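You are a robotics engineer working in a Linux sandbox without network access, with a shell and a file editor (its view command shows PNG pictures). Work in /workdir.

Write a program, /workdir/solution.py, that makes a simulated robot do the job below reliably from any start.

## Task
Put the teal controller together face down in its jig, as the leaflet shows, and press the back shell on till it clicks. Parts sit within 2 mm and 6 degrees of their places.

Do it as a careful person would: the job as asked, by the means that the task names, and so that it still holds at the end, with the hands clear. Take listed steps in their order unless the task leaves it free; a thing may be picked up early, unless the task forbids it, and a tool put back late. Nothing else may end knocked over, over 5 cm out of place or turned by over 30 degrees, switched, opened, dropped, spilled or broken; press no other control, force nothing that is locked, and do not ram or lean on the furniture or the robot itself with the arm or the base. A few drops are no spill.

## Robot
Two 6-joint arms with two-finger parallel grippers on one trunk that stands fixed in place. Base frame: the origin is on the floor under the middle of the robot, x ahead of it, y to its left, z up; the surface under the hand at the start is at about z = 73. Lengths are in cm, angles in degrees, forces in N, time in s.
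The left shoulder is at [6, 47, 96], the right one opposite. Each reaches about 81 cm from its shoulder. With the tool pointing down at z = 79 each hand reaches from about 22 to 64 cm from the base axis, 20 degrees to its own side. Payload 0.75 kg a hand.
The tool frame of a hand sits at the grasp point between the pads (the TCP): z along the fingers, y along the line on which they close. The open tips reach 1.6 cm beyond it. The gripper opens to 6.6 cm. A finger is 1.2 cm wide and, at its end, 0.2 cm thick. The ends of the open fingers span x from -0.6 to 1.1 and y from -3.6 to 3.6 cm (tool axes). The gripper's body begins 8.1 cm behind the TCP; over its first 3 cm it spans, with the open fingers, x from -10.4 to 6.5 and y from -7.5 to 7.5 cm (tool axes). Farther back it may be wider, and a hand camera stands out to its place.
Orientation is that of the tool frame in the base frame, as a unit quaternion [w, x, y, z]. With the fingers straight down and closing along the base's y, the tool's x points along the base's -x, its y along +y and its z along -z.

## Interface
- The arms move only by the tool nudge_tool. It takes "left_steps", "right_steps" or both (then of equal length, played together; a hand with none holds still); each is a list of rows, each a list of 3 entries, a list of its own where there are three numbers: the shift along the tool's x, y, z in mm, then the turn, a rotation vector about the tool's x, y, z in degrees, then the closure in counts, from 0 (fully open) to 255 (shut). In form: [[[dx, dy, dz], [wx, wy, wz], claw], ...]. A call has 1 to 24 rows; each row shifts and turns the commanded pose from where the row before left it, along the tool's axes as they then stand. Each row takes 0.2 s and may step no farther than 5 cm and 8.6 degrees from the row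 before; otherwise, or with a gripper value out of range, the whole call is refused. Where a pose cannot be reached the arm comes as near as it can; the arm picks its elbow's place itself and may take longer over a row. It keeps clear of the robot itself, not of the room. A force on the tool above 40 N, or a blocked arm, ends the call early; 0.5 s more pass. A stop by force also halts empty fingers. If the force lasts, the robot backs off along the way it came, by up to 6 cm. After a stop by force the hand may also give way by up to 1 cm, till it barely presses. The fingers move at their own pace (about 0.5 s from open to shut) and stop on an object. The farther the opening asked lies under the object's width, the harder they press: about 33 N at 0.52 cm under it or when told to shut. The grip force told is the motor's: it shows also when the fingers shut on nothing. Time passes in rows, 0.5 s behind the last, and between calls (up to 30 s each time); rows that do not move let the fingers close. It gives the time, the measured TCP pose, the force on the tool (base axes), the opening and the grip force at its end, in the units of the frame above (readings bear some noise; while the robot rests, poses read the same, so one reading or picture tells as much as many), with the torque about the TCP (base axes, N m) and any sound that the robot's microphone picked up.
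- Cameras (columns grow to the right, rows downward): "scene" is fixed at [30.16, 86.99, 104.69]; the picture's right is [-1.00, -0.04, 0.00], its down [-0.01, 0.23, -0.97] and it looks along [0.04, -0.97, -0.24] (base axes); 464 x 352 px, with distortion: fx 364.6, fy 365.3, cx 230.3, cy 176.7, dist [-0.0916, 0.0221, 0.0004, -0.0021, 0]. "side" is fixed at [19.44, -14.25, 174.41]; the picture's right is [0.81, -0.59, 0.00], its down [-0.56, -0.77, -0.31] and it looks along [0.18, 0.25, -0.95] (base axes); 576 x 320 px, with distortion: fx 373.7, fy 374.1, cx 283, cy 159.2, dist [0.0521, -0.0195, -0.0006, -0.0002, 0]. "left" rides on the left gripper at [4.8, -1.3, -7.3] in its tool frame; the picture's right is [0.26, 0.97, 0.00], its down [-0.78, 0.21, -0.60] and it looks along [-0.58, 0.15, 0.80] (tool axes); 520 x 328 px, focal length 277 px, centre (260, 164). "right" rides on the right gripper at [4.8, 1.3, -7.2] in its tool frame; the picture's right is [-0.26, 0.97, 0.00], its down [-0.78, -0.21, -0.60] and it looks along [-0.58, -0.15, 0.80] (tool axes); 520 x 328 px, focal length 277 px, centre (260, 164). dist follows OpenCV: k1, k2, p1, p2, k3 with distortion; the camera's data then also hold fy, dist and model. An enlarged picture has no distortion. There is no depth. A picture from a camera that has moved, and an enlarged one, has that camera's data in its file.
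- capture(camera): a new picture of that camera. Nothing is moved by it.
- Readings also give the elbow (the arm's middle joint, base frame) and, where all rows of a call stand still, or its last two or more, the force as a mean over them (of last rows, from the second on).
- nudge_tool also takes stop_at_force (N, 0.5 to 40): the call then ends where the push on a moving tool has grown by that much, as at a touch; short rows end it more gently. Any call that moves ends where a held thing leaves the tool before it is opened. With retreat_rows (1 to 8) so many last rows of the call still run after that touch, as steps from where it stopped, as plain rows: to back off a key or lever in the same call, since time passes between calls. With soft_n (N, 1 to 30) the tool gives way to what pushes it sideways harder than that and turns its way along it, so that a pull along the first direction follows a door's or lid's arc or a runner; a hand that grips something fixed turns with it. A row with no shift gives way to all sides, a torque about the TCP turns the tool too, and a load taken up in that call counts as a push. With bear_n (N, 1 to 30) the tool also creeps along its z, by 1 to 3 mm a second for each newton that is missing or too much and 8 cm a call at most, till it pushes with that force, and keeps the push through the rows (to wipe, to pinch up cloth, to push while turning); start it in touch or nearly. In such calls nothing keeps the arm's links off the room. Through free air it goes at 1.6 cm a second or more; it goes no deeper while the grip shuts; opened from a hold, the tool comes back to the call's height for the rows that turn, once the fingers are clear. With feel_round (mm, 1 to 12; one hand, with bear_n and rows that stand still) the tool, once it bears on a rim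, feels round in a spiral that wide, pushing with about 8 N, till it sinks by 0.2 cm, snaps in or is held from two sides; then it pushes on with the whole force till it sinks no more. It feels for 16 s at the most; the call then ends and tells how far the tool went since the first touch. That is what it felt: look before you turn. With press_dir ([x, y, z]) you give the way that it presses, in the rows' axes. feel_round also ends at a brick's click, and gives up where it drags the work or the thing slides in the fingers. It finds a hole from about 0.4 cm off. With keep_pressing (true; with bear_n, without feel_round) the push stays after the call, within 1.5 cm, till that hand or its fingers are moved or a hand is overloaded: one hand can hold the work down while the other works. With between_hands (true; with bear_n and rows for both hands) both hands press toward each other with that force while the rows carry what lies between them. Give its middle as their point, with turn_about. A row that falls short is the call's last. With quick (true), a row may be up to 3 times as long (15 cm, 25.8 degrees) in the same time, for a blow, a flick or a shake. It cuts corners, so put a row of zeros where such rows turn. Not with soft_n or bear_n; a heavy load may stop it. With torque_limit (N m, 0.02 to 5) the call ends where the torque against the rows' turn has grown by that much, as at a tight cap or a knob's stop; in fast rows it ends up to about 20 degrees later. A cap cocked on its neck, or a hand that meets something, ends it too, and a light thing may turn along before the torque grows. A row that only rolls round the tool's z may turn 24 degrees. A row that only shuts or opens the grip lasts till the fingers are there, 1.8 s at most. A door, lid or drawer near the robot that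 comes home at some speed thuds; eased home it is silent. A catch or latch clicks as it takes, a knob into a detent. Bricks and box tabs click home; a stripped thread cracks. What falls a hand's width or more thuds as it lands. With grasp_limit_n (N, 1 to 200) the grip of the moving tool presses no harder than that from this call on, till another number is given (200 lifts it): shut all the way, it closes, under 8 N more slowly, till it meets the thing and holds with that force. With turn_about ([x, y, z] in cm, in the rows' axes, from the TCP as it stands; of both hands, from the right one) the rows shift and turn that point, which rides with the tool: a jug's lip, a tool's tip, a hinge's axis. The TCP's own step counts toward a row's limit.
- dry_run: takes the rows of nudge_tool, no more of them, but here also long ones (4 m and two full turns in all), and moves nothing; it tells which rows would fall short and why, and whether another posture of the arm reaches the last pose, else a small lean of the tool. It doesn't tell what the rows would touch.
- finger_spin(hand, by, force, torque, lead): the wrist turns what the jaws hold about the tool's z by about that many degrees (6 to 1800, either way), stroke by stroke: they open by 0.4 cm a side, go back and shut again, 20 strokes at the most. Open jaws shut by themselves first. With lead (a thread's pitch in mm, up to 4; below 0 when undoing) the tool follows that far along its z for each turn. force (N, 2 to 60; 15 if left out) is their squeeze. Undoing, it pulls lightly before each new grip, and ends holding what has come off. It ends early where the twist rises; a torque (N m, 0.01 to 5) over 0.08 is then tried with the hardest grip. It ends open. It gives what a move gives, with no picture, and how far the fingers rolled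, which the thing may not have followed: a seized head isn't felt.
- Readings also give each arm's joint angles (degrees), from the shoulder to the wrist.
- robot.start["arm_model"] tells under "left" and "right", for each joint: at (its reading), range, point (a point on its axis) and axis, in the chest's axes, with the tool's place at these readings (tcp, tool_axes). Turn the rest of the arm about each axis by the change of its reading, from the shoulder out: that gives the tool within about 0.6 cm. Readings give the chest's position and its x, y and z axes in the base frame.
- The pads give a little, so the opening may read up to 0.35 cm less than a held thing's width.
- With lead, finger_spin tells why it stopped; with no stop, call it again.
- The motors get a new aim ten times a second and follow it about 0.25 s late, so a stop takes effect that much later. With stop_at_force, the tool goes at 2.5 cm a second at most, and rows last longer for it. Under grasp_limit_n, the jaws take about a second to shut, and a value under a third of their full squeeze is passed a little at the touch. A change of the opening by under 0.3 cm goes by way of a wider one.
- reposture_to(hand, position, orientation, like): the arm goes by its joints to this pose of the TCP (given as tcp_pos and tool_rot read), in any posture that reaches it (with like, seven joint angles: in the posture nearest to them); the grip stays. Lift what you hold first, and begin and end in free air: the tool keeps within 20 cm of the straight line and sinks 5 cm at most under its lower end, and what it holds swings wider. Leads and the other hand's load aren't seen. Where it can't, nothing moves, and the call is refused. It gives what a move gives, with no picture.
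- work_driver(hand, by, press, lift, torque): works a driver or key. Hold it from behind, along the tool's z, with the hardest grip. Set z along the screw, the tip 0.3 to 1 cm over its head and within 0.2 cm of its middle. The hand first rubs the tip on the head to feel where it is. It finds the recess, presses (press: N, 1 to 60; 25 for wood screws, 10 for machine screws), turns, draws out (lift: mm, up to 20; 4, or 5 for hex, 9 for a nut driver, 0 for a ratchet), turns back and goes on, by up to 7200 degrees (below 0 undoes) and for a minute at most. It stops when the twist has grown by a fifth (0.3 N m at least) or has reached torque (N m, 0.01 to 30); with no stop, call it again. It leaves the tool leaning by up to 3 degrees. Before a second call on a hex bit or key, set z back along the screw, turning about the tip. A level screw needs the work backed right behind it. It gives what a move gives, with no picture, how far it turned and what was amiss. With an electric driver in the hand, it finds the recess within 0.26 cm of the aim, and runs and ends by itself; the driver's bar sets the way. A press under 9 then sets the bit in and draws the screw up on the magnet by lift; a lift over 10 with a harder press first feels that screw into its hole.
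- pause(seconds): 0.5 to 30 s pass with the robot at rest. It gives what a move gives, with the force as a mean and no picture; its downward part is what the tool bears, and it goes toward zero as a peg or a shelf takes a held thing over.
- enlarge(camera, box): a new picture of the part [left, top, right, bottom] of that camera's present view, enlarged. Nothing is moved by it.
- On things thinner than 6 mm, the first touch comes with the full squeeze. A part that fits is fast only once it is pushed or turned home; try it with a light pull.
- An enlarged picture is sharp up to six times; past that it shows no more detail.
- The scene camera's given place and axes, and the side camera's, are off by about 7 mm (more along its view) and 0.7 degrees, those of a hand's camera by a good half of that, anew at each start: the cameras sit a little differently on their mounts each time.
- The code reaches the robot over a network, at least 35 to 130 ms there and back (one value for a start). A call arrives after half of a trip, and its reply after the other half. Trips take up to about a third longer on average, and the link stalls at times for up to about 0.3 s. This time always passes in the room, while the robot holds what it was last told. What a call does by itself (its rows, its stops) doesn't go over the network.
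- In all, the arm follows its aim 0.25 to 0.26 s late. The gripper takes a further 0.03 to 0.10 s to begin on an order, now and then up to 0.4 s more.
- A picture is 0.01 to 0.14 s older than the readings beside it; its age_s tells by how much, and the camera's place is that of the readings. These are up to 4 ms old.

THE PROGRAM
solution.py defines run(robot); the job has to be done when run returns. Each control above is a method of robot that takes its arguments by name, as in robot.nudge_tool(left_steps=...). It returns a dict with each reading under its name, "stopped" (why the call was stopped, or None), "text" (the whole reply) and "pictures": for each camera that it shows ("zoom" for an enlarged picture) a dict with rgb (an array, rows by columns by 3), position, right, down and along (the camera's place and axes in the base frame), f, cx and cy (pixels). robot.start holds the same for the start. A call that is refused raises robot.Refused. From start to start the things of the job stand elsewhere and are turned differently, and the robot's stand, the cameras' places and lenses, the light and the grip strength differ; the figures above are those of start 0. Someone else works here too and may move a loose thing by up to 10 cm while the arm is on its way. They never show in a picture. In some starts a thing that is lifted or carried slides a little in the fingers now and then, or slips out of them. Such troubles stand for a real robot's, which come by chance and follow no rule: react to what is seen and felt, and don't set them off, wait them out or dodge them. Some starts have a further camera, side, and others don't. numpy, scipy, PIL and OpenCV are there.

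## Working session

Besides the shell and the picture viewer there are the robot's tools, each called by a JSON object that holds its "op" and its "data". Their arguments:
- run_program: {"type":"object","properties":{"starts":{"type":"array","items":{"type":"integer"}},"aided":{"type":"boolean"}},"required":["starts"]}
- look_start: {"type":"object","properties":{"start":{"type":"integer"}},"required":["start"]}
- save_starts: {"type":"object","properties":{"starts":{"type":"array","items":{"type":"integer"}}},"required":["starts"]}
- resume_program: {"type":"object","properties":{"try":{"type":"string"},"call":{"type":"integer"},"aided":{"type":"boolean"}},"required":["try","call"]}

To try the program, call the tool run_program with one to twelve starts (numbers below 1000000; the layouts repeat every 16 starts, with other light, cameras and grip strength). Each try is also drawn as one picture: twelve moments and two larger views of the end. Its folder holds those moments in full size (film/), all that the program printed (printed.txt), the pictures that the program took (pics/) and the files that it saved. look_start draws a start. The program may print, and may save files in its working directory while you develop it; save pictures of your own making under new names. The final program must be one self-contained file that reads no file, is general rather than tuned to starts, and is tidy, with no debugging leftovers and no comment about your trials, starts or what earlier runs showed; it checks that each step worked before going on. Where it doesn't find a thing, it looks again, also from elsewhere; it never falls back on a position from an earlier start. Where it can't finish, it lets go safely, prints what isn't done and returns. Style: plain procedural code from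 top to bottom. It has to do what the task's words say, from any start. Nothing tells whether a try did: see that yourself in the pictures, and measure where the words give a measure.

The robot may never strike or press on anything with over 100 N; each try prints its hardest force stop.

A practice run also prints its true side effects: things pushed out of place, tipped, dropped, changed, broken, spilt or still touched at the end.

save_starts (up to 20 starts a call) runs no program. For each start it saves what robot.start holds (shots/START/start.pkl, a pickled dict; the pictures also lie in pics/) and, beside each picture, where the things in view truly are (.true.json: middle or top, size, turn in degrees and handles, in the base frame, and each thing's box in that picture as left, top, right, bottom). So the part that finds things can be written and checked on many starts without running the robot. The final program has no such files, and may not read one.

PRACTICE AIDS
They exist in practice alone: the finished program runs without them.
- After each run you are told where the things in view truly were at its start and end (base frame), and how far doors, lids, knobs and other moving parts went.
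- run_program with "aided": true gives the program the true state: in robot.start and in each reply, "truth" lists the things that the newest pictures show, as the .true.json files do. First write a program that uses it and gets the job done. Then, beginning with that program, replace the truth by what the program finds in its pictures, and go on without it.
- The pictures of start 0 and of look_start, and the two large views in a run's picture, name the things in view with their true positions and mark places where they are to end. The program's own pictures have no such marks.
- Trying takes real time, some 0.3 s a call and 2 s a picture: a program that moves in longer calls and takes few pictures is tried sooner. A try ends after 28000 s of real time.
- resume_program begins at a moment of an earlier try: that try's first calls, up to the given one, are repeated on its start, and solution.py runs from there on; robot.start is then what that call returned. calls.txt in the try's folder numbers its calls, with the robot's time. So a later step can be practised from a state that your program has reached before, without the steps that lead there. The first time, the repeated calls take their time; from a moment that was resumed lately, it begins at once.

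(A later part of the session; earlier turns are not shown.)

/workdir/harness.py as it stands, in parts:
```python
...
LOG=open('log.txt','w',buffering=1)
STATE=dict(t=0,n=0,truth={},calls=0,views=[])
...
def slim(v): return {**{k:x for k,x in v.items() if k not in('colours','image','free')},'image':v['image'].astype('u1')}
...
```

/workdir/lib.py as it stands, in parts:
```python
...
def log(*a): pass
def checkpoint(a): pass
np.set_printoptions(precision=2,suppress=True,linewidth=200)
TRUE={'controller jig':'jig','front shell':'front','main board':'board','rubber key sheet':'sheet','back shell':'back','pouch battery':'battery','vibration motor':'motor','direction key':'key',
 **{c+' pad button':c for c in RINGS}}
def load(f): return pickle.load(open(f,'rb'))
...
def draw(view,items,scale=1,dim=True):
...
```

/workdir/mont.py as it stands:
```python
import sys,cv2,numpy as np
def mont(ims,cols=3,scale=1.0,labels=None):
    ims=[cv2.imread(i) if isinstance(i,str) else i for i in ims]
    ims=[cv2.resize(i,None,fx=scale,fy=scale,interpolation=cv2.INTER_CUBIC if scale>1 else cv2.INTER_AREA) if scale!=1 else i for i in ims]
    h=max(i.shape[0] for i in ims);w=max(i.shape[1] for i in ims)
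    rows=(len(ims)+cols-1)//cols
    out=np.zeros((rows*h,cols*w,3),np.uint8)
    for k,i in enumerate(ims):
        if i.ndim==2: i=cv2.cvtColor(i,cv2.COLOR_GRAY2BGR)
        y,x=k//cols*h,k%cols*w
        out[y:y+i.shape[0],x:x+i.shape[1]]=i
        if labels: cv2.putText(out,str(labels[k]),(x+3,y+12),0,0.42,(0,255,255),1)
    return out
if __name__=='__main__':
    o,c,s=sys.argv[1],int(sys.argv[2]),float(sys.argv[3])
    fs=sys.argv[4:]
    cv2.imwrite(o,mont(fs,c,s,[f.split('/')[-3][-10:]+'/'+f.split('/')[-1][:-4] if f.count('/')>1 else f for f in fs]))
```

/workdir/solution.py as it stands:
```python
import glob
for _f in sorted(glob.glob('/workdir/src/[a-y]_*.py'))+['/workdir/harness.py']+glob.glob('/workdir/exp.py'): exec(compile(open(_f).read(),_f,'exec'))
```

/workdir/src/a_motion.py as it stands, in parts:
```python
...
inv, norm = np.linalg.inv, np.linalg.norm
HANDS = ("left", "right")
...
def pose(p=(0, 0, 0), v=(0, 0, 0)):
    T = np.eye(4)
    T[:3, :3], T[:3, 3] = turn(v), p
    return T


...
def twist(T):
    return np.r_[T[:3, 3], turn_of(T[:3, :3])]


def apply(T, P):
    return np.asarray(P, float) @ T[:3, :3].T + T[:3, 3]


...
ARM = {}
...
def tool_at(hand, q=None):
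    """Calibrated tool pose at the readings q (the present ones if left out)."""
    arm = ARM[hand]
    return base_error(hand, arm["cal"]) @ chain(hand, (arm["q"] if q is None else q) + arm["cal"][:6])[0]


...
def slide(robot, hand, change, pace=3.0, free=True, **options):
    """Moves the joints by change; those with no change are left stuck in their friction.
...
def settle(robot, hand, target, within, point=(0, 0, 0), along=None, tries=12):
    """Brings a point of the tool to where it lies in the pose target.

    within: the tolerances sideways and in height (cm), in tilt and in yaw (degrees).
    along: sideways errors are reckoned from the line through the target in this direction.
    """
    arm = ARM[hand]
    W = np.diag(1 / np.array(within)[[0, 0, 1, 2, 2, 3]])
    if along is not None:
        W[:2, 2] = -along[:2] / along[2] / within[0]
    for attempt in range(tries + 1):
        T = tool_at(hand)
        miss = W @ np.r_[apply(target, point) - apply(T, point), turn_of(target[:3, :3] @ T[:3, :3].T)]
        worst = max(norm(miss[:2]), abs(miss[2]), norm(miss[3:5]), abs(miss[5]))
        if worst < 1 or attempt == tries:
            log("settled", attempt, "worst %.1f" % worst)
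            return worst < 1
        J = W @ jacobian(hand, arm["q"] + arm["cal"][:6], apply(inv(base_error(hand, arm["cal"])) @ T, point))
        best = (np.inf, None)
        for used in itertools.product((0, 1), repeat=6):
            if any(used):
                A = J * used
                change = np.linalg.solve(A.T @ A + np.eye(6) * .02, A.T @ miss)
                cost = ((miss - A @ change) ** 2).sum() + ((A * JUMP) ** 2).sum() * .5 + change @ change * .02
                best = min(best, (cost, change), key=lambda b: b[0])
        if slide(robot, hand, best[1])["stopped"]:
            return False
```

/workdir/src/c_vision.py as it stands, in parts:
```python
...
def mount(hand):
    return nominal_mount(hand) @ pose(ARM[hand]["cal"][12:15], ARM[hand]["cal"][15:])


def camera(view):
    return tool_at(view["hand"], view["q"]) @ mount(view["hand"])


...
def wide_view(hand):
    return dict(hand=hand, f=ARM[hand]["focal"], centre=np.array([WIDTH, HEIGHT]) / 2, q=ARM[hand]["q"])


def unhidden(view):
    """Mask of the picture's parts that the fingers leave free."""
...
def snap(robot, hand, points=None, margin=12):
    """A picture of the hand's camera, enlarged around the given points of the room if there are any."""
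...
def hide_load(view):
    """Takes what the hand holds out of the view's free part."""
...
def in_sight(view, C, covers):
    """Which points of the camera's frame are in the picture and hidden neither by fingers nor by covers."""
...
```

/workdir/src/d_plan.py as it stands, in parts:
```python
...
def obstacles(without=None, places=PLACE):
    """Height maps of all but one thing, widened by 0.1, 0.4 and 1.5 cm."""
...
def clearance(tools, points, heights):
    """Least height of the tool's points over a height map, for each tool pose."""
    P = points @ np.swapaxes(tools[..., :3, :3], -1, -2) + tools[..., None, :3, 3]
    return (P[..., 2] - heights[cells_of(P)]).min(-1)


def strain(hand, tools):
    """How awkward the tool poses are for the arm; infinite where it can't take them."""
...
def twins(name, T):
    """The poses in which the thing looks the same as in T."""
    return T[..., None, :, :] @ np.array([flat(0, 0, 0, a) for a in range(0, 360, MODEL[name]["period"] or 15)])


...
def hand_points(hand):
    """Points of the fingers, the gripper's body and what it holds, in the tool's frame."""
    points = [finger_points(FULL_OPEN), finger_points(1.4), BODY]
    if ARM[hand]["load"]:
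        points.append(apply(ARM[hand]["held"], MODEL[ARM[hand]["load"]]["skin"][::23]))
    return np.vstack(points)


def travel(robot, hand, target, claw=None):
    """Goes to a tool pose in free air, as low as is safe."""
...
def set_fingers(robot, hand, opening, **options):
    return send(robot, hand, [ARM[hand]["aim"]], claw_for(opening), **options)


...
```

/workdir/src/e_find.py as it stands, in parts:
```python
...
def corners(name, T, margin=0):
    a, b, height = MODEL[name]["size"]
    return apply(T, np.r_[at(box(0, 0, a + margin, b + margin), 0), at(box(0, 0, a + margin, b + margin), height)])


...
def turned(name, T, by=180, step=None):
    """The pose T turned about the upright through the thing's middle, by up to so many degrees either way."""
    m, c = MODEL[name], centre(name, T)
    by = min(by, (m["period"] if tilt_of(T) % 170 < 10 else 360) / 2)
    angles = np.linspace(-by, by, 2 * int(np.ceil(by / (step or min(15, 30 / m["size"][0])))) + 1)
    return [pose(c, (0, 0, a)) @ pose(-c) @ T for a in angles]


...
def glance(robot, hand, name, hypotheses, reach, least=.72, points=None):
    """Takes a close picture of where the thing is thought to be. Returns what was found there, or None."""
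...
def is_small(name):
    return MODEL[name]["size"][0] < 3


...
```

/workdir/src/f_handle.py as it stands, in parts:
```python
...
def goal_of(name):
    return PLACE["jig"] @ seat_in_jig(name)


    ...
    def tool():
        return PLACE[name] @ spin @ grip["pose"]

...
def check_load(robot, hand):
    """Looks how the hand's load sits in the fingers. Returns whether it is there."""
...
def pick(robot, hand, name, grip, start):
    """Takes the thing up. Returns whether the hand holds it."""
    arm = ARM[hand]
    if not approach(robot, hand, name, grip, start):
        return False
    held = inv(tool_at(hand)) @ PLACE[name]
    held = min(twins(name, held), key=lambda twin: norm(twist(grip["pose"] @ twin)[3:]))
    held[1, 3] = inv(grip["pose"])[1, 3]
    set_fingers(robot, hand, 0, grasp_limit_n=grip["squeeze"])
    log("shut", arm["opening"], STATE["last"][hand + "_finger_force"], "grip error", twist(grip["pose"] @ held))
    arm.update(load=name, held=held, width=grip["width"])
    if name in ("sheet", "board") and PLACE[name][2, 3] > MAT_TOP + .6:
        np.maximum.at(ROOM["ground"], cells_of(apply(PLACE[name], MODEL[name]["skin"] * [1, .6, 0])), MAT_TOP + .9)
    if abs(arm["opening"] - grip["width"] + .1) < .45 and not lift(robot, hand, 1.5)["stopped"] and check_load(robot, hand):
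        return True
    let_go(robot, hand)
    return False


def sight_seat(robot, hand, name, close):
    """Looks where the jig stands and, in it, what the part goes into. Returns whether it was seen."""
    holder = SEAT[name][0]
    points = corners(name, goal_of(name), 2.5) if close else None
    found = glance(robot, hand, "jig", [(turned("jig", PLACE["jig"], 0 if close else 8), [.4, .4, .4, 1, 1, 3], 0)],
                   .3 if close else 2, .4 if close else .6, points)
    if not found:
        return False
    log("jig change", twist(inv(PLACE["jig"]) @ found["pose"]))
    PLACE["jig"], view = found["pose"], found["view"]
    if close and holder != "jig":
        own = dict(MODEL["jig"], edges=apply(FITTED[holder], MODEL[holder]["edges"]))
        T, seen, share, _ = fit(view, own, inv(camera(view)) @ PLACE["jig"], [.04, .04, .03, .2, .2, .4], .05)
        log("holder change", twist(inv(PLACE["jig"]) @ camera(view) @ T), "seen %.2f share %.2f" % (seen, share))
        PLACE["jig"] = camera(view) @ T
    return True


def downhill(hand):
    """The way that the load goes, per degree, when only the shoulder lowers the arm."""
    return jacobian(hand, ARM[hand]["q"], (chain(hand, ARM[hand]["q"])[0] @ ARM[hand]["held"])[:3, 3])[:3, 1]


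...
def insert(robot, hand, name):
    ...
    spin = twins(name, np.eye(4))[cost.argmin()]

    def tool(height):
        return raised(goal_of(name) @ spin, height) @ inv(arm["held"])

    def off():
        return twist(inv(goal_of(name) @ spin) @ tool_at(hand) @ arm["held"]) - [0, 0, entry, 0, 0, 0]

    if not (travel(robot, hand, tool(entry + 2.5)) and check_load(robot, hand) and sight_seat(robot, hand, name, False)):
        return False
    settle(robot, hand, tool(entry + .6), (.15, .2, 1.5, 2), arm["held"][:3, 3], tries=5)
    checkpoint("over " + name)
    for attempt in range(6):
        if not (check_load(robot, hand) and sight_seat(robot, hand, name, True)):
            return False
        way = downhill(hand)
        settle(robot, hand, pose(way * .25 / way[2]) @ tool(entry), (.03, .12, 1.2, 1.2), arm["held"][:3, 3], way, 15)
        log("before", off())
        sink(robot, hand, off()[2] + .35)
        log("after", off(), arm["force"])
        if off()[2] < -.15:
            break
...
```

{"op": "run_program", "data": {"starts": [0,4,7,15], "aided": true}}

```text
start 0: the program ran to its end; ended at 209 s after 87 calls; force stops 0; side effects: pad front is still touched; pad front does not stay where it was left; picture: runs/018_start0/film.png
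truly, at the start (base frame, cm): controller jig middle [47.0, 4.0, 74.5], turned -90.0 degrees; front shell middle [44.4, 31.7, 74.5], turned 12.0 degrees; orange pad button middle [35.9, -4.3, 74.2], turned -67.0 degrees; white pad button middle [31.4, 29.3, 74.2], turned 97.0 degrees; purple pad button middle [28.7, -2.8, 74.2], turned 150.0 degrees; yellow pad button middle [34.7, 34.8, 74.2], turned -3.0 degrees; direction key middle [29.8, 6.6, 74.2], turned 160.0 degrees; rubber key sheet middle [35.5, 6.0, 74.7], turned -94.0 degrees; main board middle [52.5, -15.5, 74.8], turned -97.0 degrees; pouch battery middle [47.5, -29.1, 74.0], turned 110.0 degrees; vibration motor middle [42.6, -21.5, 74.1], turned 112.0 degrees; back shell middle [31.0, -19.7, 74.5], turned -66.0 degrees; project mat middle [43.0, 4.0, 73.7], turned -90.0 degrees; controller leaflet middle [71.7, 10.6, 86.3], turned -93.0 degrees
truly, at the end (base frame, cm): controller jig middle [47.0, 4.0, 74.5], turned -90.0 degrees; front shell middle [47.4, 4.3, 78.4], turned -89.0 degrees; white pad button middle [31.4, 29.3, 74.2], turned 97.0 degrees; purple pad button middle [28.7, -2.8, 74.2], turned 150.0 degrees; yellow pad button middle [34.7, 34.8, 74.2], turned -3.0 degrees; direction key middle [29.8, 6.6, 74.2], turned 160.0 degrees; rubber key sheet middle [35.5, 6.0, 74.7], turned -94.0 degrees; main board middle [52.5, -15.5, 74.8], turned -97.0 degrees; pouch battery middle [47.5, -29.1, 74.0], turned 110.0 degrees; vibration motor middle [42.6, -21.5, 74.1], turned 112.0 degrees; back shell middle [31.0, -19.7, 74.5], turned -66.0 degrees; project mat middle [43.0, 4.0, 73.7], turned -90.0 degrees; controller leaflet middle [71.7, 10.6, 86.3], turned -93.0 degrees

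start 4: the program ran to its end; ended at 211 s after 90 calls; force stops 0; side effects: pad front is still touched; pad front does not stay where it was left; picture: runs/018_start4/film.png
truly, at the start (base frame, cm): controller jig middle [47.0, -6.0, 74.5], turned -90.0 degrees; front shell middle [44.0, 8.9, 74.5], turned 4.0 degrees; orange pad button middle [38.2, 25.4, 74.2], turned -31.0 degrees; white pad button middle [31.8, 26.8, 74.2], turned -180.0 degrees; purple pad button middle [28.7, -3.7, 74.2], turned -15.0 degrees; yellow pad button middle [34.7, 18.2, 74.2], turned -51.0 degrees; direction key middle [32.6, 10.1, 74.2], turned -94.0 degrees; rubber key sheet middle [35.5, -4.0, 74.7], turned -94.0 degrees; main board middle [52.5, -25.5, 74.8], turned -97.0 degrees; pouch battery middle [46.8, -38.3, 74.0], turned -2.0 degrees; vibration motor middle [51.3, -36.6, 74.1], turned 57.0 degrees; back shell middle [30.6, -26.0, 74.5], turned 124.0 degrees; project mat middle [43.0, -6.0, 73.7], turned -90.0 degrees; controller leaflet middle [69.6, -0.2, 86.3], turned -90.0 degrees
truly, at the end (base frame, cm): controller jig middle [47.0, -6.0, 74.5], turned -90.0 degrees; front shell middle [47.2, -6.0, 78.6], turned -89.0 degrees; orange pad button middle [38.2, 25.4, 74.2], turned -31.0 degrees; white pad button middle [31.8, 26.8, 74.2], turned -180.0 degrees; purple pad button middle [28.7, -3.7, 74.2], turned -15.0 degrees; yellow pad button middle [34.7, 18.2, 74.2], turned -51.0 degrees; direction key middle [32.6, 10.1, 74.2], turned -94.0 degrees; rubber key sheet middle [35.5, -4.0, 74.7], turned -94.0 degrees; main board middle [52.5, -25.5, 74.8], turned -97.0 degrees; pouch battery middle [46.8, -38.3, 74.0], turned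 -2.0 degrees; vibration motor middle [51.3, -36.6, 74.1], turned 57.0 degrees; back shell middle [30.6, -26.0, 74.5], turned 124.0 degrees; project mat middle [43.0, -6.0, 73.7], turned -90.0 degrees; controller leaflet middle [69.6, -0.2, 86.3], turned -90.0 degrees

start 7: the program ran to its end; ended at 262 s after 127 calls; force stops 0; side effects: pad front is still touched; pad front does not stay where it was left; picture: runs/018_start7/film.png
truly, at the start (base frame, cm): controller jig middle [47.0, -11.0, 74.5], turned -90.0 degrees; front shell middle [34.2, 23.2, 74.5], turned -49.0 degrees; orange pad button middle [44.0, 12.5, 74.2], turned 53.0 degrees; white pad button middle [29.5, -12.8, 74.2], turned -178.0 degrees; purple pad button middle [39.2, -17.5, 74.2], turned 168.0 degrees; yellow pad button middle [40.6, 1.4, 74.2], turned 24.0 degrees; direction key middle [32.4, 8.9, 74.2], turned 47.0 degrees; rubber key sheet middle [35.5, -9.0, 74.7], turned -94.0 degrees; main board middle [52.5, -30.5, 74.8], turned -97.0 degrees; pouch battery middle [42.9, -40.6, 74.0], turned -34.0 degrees; vibration motor middle [28.6, -31.6, 74.1], turned -152.0 degrees; back shell middle [41.3, -29.1, 74.5], turned -95.0 degrees; project mat middle [43.0, -11.0, 73.7], turned -90.0 degrees
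truly, at the end (base frame, cm): controller jig middle [47.0, -11.0, 74.5], turned -90.0 degrees; front shell middle [47.1, -10.6, 79.0], turned -90.0 degrees; orange pad button middle [44.0, 12.5, 74.2], turned 53.0 degrees; white pad button middle [29.5, -12.8, 74.2], turned -178.0 degrees; purple pad button middle [39.2, -17.5, 74.2], turned 168.0 degrees; yellow pad button middle [40.6, 1.4, 74.2], turned 24.0 degrees; direction key middle [32.4, 8.9, 74.2], turned 47.0 degrees; rubber key sheet middle [35.5, -9.0, 74.7], turned -94.0 degrees; main board middle [52.5, -30.5, 74.8], turned -97.0 degrees; pouch battery middle [42.9, -40.6, 74.0], turned -34.0 degrees; vibration motor middle [28.6, -31.6, 74.1], turned -152.0 degrees; back shell middle [41.3, -29.1, 74.5], turned -95.0 degrees; project mat middle [43.0, -11.0, 73.7], turned -90.0 degrees; controller leaflet middle [72.6, -12.1, 86.3], turned -94.0 degrees; orange t-shirt middle [73.6, -46.7, 76.2], its own corners (two of the hem, then the upper outer ends) [[74.0, -54.6, 73.1], [73.2, -47.4, 73.1], [83.4, -41.8, 73.1], [65.9, -52.2, 73.1]], the middle of its top edge [75.8, -38.3, 73.5], 20% lying open

start 15: the program ran to its end; ended at 180 s after 82 calls; force stops 0; side effects: pad front is still touched; picture: runs/018_start15/film.png
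truly, at the start (base frame, cm): controller jig middle [52.0, -1.0, 74.5], turned -90.0 degrees; front shell middle [57.5, 18.0, 74.5], turned -84.0 degrees; orange pad button middle [38.1, 24.9, 74.2], turned 166.0 degrees; white pad button middle [45.6, 27.1, 74.2], turned 87.0 degrees; purple pad button middle [42.8, 10.1, 74.2], turned 100.0 degrees; yellow pad button middle [51.9, 28.1, 74.2], turned -19.0 degrees; direction key middle [31.3, -1.6, 74.0], turned -29.0 degrees; rubber key sheet middle [40.5, 1.0, 74.7], turned -94.0 degrees; main board middle [57.5, -20.5, 74.8], turned -97.0 degrees; pouch battery middle [40.3, -28.4, 74.0], turned 107.0 degrees; vibration motor middle [38.1, -8.4, 74.1], turned -19.0 degrees; back shell middle [38.5, -17.2, 74.5], turned -161.0 degrees; project mat middle [48.0, -1.0, 73.7], turned -90.0 degrees
truly, at the end (base frame, cm): controller jig middle [52.0, -1.0, 74.5], turned -90.0 degrees; front shell middle [52.0, -1.1, 78.6], turned -90.0 degrees; orange pad button middle [38.1, 24.9, 74.2], turned 166.0 degrees; white pad button middle [45.6, 27.1, 74.2], turned 87.0 degrees; purple pad button middle [42.8, 10.1, 74.2], turned 100.0 degrees; yellow pad button middle [51.9, 28.1, 74.2], turned -19.0 degrees; direction key middle [31.3, -1.6, 74.0], turned -29.0 degrees; rubber key sheet middle [40.5, 1.0, 74.7], turned -94.0 degrees; main board middle [57.5, -20.5, 74.8], turned -97.0 degrees; pouch battery middle [40.3, -28.4, 74.0], turned 107.0 degrees; vibration motor middle [38.1, -8.4, 74.1], turned -19.0 degrees; back shell middle [38.5, -17.2, 74.5], turned -161.0 degrees; project mat middle [48.0, -1.0, 73.7], turned -90.0 degrees; controller leaflet middle [77.9, -2.2, 86.3], turned -85.0 degrees
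```

```bash
cd /workdir; for s in 0 7; do echo == $s; sed -n '/surveyed/,$p' runs/018_start$s/log.txt | cut -c1-190; done; ls runs/018_start0/o | tail -12; python3 mont.py v/a.png 3 .75 $(ls runs/018_start0/o/*.jpg | tail -6)
```

```text
== 0
 176.6 c71 CHECKPOINT surveyed
 176.6 c71 PLAN front 0.1 left lean 15 5.8 None
 184.9 c73 see#13 front l r1.5 q 0.94 seen 0.85 paint 0.97 share 0.84 next 0.00 [44.63 32.21 73.7 ] yaw 12.5 tilt 0.8 err [0.23 0.5 ] yaw 0.5 tilt(true) 0 z 0.10 0.2s
 188.2 c76 settled 3 worst 0.7
 188.2 c77 see#14 front l r0.6 q 0.93 seen 0.84 paint 0.97 share 0.82 next 0.00 [44.65 32.19 73.71] yaw 12.4 tilt 0.8 err [0.25 0.48] yaw 0.4 tilt(true) 0 z 0.11 0.2s
 190.4 c79 settled 2 worst 1.0
 191.6 c80 shut 5.74 19.2 grip error [-0.03  0.   -0.03  0.25  0.33  0.36]
 193.0 c82 see#15 front l r0.3 q 0.93 seen 0.84 paint 0.95 share 0.74 next 0.00 [44.73 32.17 75.35] yaw 12.6 tilt 0.7  0.1s
 193.0 c82 held change [ 0.01 -0.02  0.14 -0.25 -0.26 -0.19] opening 5.74
 208.9 c86 see#16 front l r0.3 q 0.94 seen 0.85 paint 0.70 share 0.74 next 0.00 [47.56  4.82 77.52] yaw -89.2 tilt 1.0  0.1s
 208.9 c86 held change [ 0.   -0.   -0.01  0.18  0.1  -0.  ] opening 5.74
 208.9 c87 see#17 jig l r2.0 q 0.28 seen 0.67 paint -0.00 share 0.06 next 0.00 [48.57  4.75 73.44] yaw -91.1 tilt 1.1  0.1s
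 208.9 c87 FAILED front
 208.9 c87 END
== 7
 173.7 c72 CHECKPOINT surveyed
 173.7 c72 PLAN front 4.0 left lean 15 5.8 [33.68  2.72]
 188.7 c75 see#13 front l r1.5 q 0.95 seen 0.86 paint 1.00 share 0.79 next 0.00 [34.04 23.21 73.69] yaw -49.0 tilt 0.3 err [-0.16  0.01] yaw -0.0 tilt(true) 0 z 0.09 0.2s
 193.2 c80 settled 5 worst 0.7
 193.2 c81 see#14 front l r0.6 q 0.95 seen 0.86 paint 1.00 share 0.74 next 0.00 [34.04 23.22 73.7 ] yaw -49.0 tilt 0.4 err [-0.16  0.01] yaw -0.0 tilt(true) 0 z 0.10 0.1s
 195.1 c83 settled 2 worst 0.9
 196.3 c84 shut 5.74 18.8 grip error [ 0.05  0.    0.04 -0.06  1.09  0.16]
 197.4 c86 see#15 front l r0.3 q 0.93 seen 0.84 paint 1.00 share 0.67 next 0.00 [33.89 23.22 75.18] yaw -48.8 tilt 0.3  0.1s
 197.4 c86 held change [ 0.07 -0.    0.1  -0.78 -0.41  0.04] opening 5.74
 202.2 c88 see#16 front l r0.3 q 0.93 seen 0.84 paint 0.72 share 0.67 next 0.00 [33.77  2.84 75.96] yaw -134.3 tilt 0.8  0.1s
 202.2 c88 held change [ 0.    0.   -0.01  0.05 -0.17  0.01] opening 5.74
 205.7 c92 settled 4 worst 0.8
 207.0 c93 put down at [33.76  2.87 73.67]
 210.6 c95 PLAN front 0.0 right lean 15 5.8 None
 226.0 c99 see#17 front r r1.5 q 0.95 seen 0.86 paint 0.96 share 0.85 next 0.00 [33.79  2.8  73.6 ] yaw -134.0 tilt 0.2 err [-0.31 -0.1 ] yaw 0.0 tilt(true) 0 z 0.00 0.2s
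 231.1 c105 settled 6 worst 2.9
 231.1 c106 see#18 front r r0.6 q 0.94 seen 0.85 paint 0.97 share 0.84 next 0.00 [33.78  2.81 73.6 ] yaw -134.0 tilt 0.1 err [-0.33 -0.09] yaw 0.0 tilt(true) 0 z 0.00 0.2s
 241.1 c118 settled 12 worst 1.9
 242.3 c119 shut 5.74 18.9 grip error [-0.08  0.    0.05  0.8  -0.18 -0.7 ]
 243.7 c121 see#19 front r r0.3 q 0.95 seen 0.86 paint 0.96 share 0.70 next 0.00 [33.81  2.61 74.87] yaw -134.1 tilt 0.5  0.1s
 243.7 c121 held change [-0.01  0.    0.05  0.11  0.18  0.11] opening 5.74
 261.9 c126 see#20 front r r0.3 q 0.94 seen 0.85 paint 0.96 share 0.71 next 0.00 [ 46.85 -10.8   78.1 ] yaw -90.4 tilt 0.1  0.1s
 261.9 c126 held change [ 0.   -0.   -0.01 -0.11 -0.03 -0.05] opening 5.74
 261.9 c127 see#21 jig r r2.0 q 0.27 seen 0.62 paint 0.02 share 0.10 next 0.00 [ 47.88 -11.85  73.93] yaw -89.1 tilt 2.5  0.1s
 261.9 c127 FAILED front
 261.9 c127 END
012.jpg
012.pkl
013.jpg
013.pkl
014.jpg
014.pkl
015.jpg
015.pkl
016.jpg
016.pkl
017.jpg
017.pkl
```

View /workdir/v/a.png

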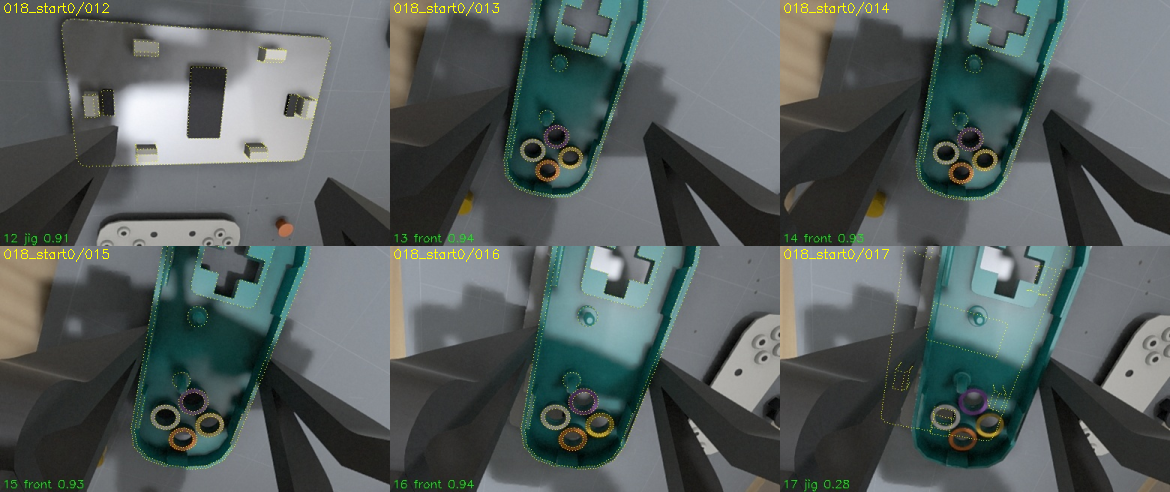

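```bash
cd /workdir; python3 - <<'E'
s=open('src/f_handle.py').read()
old=s[s.index('def sight_seat('):s.index('def downhill(')]
new='''def vantage(hand, over):
    """A tool pose near over from which the jig shows past the hand's load."""
    view = dict(wide_view(hand), opening=ARM[hand]["opening"])
    view["free"] = unhidden(view)
    hide_load(view)
    P = apply(PLACE["jig"], MODEL["jig"]["skin"][::97])
    shifts = np.array(list(itertools.product(range(-12, 13, 2), range(-12, 13, 2), (0, 2, 5))))
    tools = np.array([pose(shift) @ over for shift in shifts])
    share = np.array([in_sight(view, apply(inv(T @ mount(hand)), P), ()).mean() for T in tools])
    cost = strain(hand, tools) / 2 + norm(shifts, axis=1) / 2 + 40 * np.maximum(.55 - share, 0)
    return tools[(cost + 99 * (clearance(tools, hand_points(hand), obstacles()[2]) < 1)).argmin()]


def sight_jig_again(robot, hand):
    """Looks whether the jig stands about where it stood, and notes its pose."""
    found = glance(robot, hand, "jig", [(turned("jig", PLACE["jig"], 8), [.5, .5, .5, 1, 1, 3], 0)], 2, .6)
    if found:
        log("jig change", twist(inv(PLACE["jig"]) @ found["pose"]))
        PLACE["jig"] = found["pose"]
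    return bool(found)


def sight_seat(robot, hand, name):
    """Refines the pose of what the held part goes into, from just above it. Returns whether it showed."""
    view = snap(robot, hand, corners(name, goal_of(name), 2.5))
    hide_load(view)
    holder, T = SEAT[name][0], inv(camera(view)) @ PLACE["jig"]
    T, seen, share, _ = fit(view, MODEL["jig"], T, [.1, .1, .05, .2, .2, .5], .2)
    shown(view, MODEL["jig"], T, "seat change %s seen %.2f share %.2f" % (twist(inv(PLACE["jig"]) @ camera(view) @ T), seen, share))
    if is_small(name):
        own = dict(MODEL["jig"], edges=apply(FITTED[holder], MODEL[holder]["edges"]))
        T0 = T
        T = fit(view, own, T, [.04, .04, .03, .2, .2, .4], .05)[0]
        log("holder change", twist(inv(T0) @ T))
    if seen > .55:
        PLACE["jig"] = camera(view) @ T
    return seen > .55 or share < .03


'''
s=s.replace(old,new)
s=s.replace('''    if not (travel(robot, hand, tool(entry + 2.5)) and check_load(robot, hand) and sight_seat(robot, hand, name, False)):
        return False
''','''    if not (travel(robot, hand, vantage(hand, tool(entry + 2.5))) and check_load(robot, hand) and sight_jig_again(robot, hand)):
        return False
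    travel(robot, hand, tool(entry + 2))
''')
s=s.replace('sight_seat(robot, hand, name, True)','sight_seat(robot, hand, name)')
s=s.replace('''    sight_seat(robot, hand, name, False)
''','''    sight_jig_again(robot, hand)
''')
s=s.replace('''    held = inv(tool_at(hand)) @ PLACE[name]
    held = min(twins(name, held), key=lambda twin: norm(twist(grip["pose"] @ twin)[3:]))
    held[1, 3] = inv(grip["pose"])[1, 3]
    set_fingers(robot, hand, 0, grasp_limit_n=grip["squeeze"])
''','''    set_fingers(robot, hand, 0, grasp_limit_n=grip["squeeze"])
    held = min(twins(name, inv(tool_at(hand)) @ PLACE[name]), key=lambda twin: norm(twist(grip["pose"] @ twin)[3:]))
    held[1, 3] = inv(grip["pose"])[1, 3]
''')
open('src/f_handle.py','w').write(s)
s=open('src/a_motion.py').read()
s=s.replace('''            log("settled", attempt, "worst %.1f" % worst)
''','''            log("settled", attempt, "worst %.1f" % worst)
            trace(worst > 1)
''')
s=s.replace('''        if slide(robot, hand, best[1])["stopped"]:''','''        trace(None, "miss", miss, "q", arm["q"], "change", best[1], "sag", arm["sag"])
        if slide(robot, hand, best[1])["stopped"]:''')
open('src/a_motion.py','w').write(s)
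s=open('harness.py').read()
s+='''
TRACE=[]
def trace(show,*a):
    if show is None: TRACE.append(a); return
    if show:
        for a in TRACE: print('   #',*a,file=LOG)
    TRACE.clear()
def shown(view,m,T,text):
    n=STATE['n']=STATE['n']+1; im=draw(view,[(m,T,(0,255,255))]); cv2.putText(im,'%d seat'%n,(3,322),0,.5,(0,255,0),1); cv2.imwrite('o/%03d.jpg'%n,im)
    pickle.dump(dict(view=slim(view),T=T,fitted=dict(FITTED),cal={h:ARM[h]['cal'] for h in HANDS},held={h:(ARM[h]['load'],ARM[h].get('held')) for h in HANDS}),open('o/%03d.pkl'%n,'wb'))
    log('see#%d'%n,text)
'''
open('harness.py','w').write(s)
s=open('lib.py').read()
s=s.replace('def checkpoint(a): pass','def checkpoint(a): pass\ndef trace(*a): pass\ndef shown(*a): pass')
open('lib.py','w').write(s)
E
```

```text
(no output)
```

{"op": "run_program", "data": {"starts": [0,7,15], "aided": true}}

```text
start 0: the program ran to its end; ended at 468 s after 378 calls; force stops 0; side effects: pad purple is still touched; picture: runs/019_start0/film.png
truly, at the start (base frame, cm): controller jig middle [47.0, 4.0, 74.5], turned -90.0 degrees; front shell middle [44.4, 31.7, 74.5], turned 12.0 degrees; orange pad button middle [35.9, -4.3, 74.2], turned -67.0 degrees; white pad button middle [31.4, 29.3, 74.2], turned 97.0 degrees; purple pad button middle [28.7, -2.8, 74.2], turned 150.0 degrees; yellow pad button middle [34.7, 34.8, 74.2], turned -3.0 degrees; direction key middle [29.8, 6.6, 74.2], turned 160.0 degrees; rubber key sheet middle [35.5, 6.0, 74.7], turned -94.0 degrees; main board middle [52.5, -15.5, 74.8], turned -97.0 degrees; pouch battery middle [47.5, -29.1, 74.0], turned 110.0 degrees; vibration motor middle [42.6, -21.5, 74.1], turned 112.0 degrees; back shell middle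 [31.0, -19.7, 74.5], turned -66.0 degrees; project mat middle [43.0, 4.0, 73.7], turned -90.0 degrees; controller leaflet middle [71.7, 10.6, 86.3], turned -93.0 degrees
truly, at the end (base frame, cm): controller jig middle [47.0, 4.0, 74.5], turned -90.0 degrees; front shell middle [47.0, 4.0, 75.6], turned -90.0 degrees; white pad button middle [31.4, 29.3, 74.2], turned 97.0 degrees; purple pad button middle [46.9, 6.5, 76.1], turned 166.0 degrees; yellow pad button middle [34.7, 34.8, 74.2], turned -3.0 degrees; direction key middle [46.9, -0.1, 74.9], turned 180.0 degrees; rubber key sheet middle [35.5, 6.0, 74.7], turned -94.0 degrees; main board middle [52.5, -15.5, 74.8], turned -97.0 degrees; pouch battery middle [47.5, -29.1, 74.0], turned 110.0 degrees; vibration motor middle [42.6, -21.5, 74.1], turned 112.0 degrees; back shell middle [31.0, -19.7, 74.5], turned -66.0 degrees; project mat middle [43.0, 4.0, 73.7], turned -90.0 degrees; controller leaflet middle [71.7, 10.6, 86.3], turned -93.0 degrees

start 7: the program ran to its end; ended at 373 s after 263 calls; force stops 0; side effects: pad cross key is still touched; picture: runs/019_start7/film.png
truly, at the start (base frame, cm): controller jig middle [47.0, -11.0, 74.5], turned -90.0 degrees; front shell middle [34.2, 23.2, 74.5], turned -49.0 degrees; orange pad button middle [44.0, 12.5, 74.2], turned 53.0 degrees; white pad button middle [29.5, -12.8, 74.2], turned -178.0 degrees; purple pad button middle [39.2, -17.5, 74.2], turned 168.0 degrees; yellow pad button middle [40.6, 1.4, 74.2], turned 24.0 degrees; direction key middle [32.4, 8.9, 74.2], turned 47.0 degrees; rubber key sheet middle [35.5, -9.0, 74.7], turned -94.0 degrees; main board middle [52.5, -30.5, 74.8], turned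 -97.0 degrees; pouch battery middle [42.9, -40.6, 74.0], turned -34.0 degrees; vibration motor middle [28.6, -31.6, 74.1], turned -152.0 degrees; back shell middle [41.3, -29.1, 74.5], turned -95.0 degrees; project mat middle [43.0, -11.0, 73.7], turned -90.0 degrees
truly, at the end (base frame, cm): controller jig middle [47.0, -11.0, 74.5], turned -90.0 degrees; front shell middle [47.0, -10.9, 75.6], turned -90.0 degrees; orange pad button middle [44.0, 12.5, 74.2], turned 53.0 degrees; white pad button middle [29.5, -12.8, 74.2], turned -178.0 degrees; purple pad button middle [39.2, -17.5, 74.2], turned 168.0 degrees; yellow pad button middle [40.6, 1.4, 74.2], turned 24.0 degrees; direction key middle [47.6, -14.6, 76.5], turned -1.0 degrees; rubber key sheet middle [35.5, -9.0, 74.7], turned -94.0 degrees; main board middle [52.5, -30.5, 74.8], turned -97.0 degrees; pouch battery middle [42.9, -40.6, 74.0], turned -34.0 degrees; vibration motor middle [28.6, -31.6, 74.1], turned -152.0 degrees; back shell middle [41.3, -29.1, 74.5], turned -95.0 degrees; project mat middle [43.0, -11.0, 73.7], turned -90.0 degrees; controller leaflet middle [72.6, -12.1, 86.3], turned -94.0 degrees; orange t-shirt middle [73.6, -46.7, 76.2], its own corners (two of the hem, then the upper outer ends) [[74.0, -54.6, 73.1], [73.2, -47.4, 73.1], [83.4, -41.8, 73.1], [65.9, -52.2, 73.1]], the middle of its top edge [75.8, -38.3, 73.5], 20% lying open

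start 15: the program ran to its end; ended at 348 s after 254 calls; force stops 0; side effects: pad cross key is still touched; picture: runs/019_start15/film.png
truly, at the start (base frame, cm): controller jig middle [52.0, -1.0, 74.5], turned -90.0 degrees; front shell middle [57.5, 18.0, 74.5], turned -84.0 degrees; orange pad button middle [38.1, 24.9, 74.2], turned 166.0 degrees; white pad button middle [45.6, 27.1, 74.2], turned 87.0 degrees; purple pad button middle [42.8, 10.1, 74.2], turned 100.0 degrees; yellow pad button middle [51.9, 28.1, 74.2], turned -19.0 degrees; direction key middle [31.3, -1.6, 74.0], turned -29.0 degrees; rubber key sheet middle [40.5, 1.0, 74.7], turned -94.0 degrees; main board middle [57.5, -20.5, 74.8], turned -97.0 degrees; pouch battery middle [40.3, -28.4, 74.0], turned 107.0 degrees; vibration motor middle [38.1, -8.4, 74.1], turned -19.0 degrees; back shell middle [38.5, -17.2, 74.5], turned -161.0 degrees; project mat middle [48.0, -1.0, 73.7], turned -90.0 degrees
truly, at the end (base frame, cm): controller jig middle [52.0, -1.0, 74.5], turned -90.0 degrees; front shell middle [52.1, -0.9, 75.6], turned -90.0 degrees; orange pad button middle [38.1, 24.9, 74.2], turned 166.0 degrees; white pad button middle [45.6, 27.1, 74.2], turned 87.0 degrees; purple pad button middle [42.8, 10.1, 74.2], turned 100.0 degrees; yellow pad button middle [51.9, 28.1, 74.2], turned -19.0 degrees; direction key middle [52.3, -4.7, 76.3], turned 178.0 degrees; rubber key sheet middle [40.5, 1.0, 74.7], turned -94.0 degrees; main board middle [57.5, -20.5, 74.8], turned -97.0 degrees; pouch battery middle [40.3, -28.4, 74.0], turned 107.0 degrees; vibration motor middle [38.1, -8.4, 74.1], turned -19.0 degrees; back shell middle [38.5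, -17.2, 74.5], turned -161.0 degrees; project mat middle [48.0, -1.0, 73.7], turned -90.0 degrees; controller leaflet middle [77.9, -2.2, 86.3], turned -85.0 degrees; orange t-shirt middle [78.6, -36.7, 76.2], its own corners (two of the hem, then the upper outer ends) [[79.0, -44.6, 73.1], [78.2, -37.4, 73.1], [88.4, -31.8, 73.1], [70.9, -42.2, 73.1]], the middle of its top edge [80.8, -28.3, 73.5], 20% lying open
```

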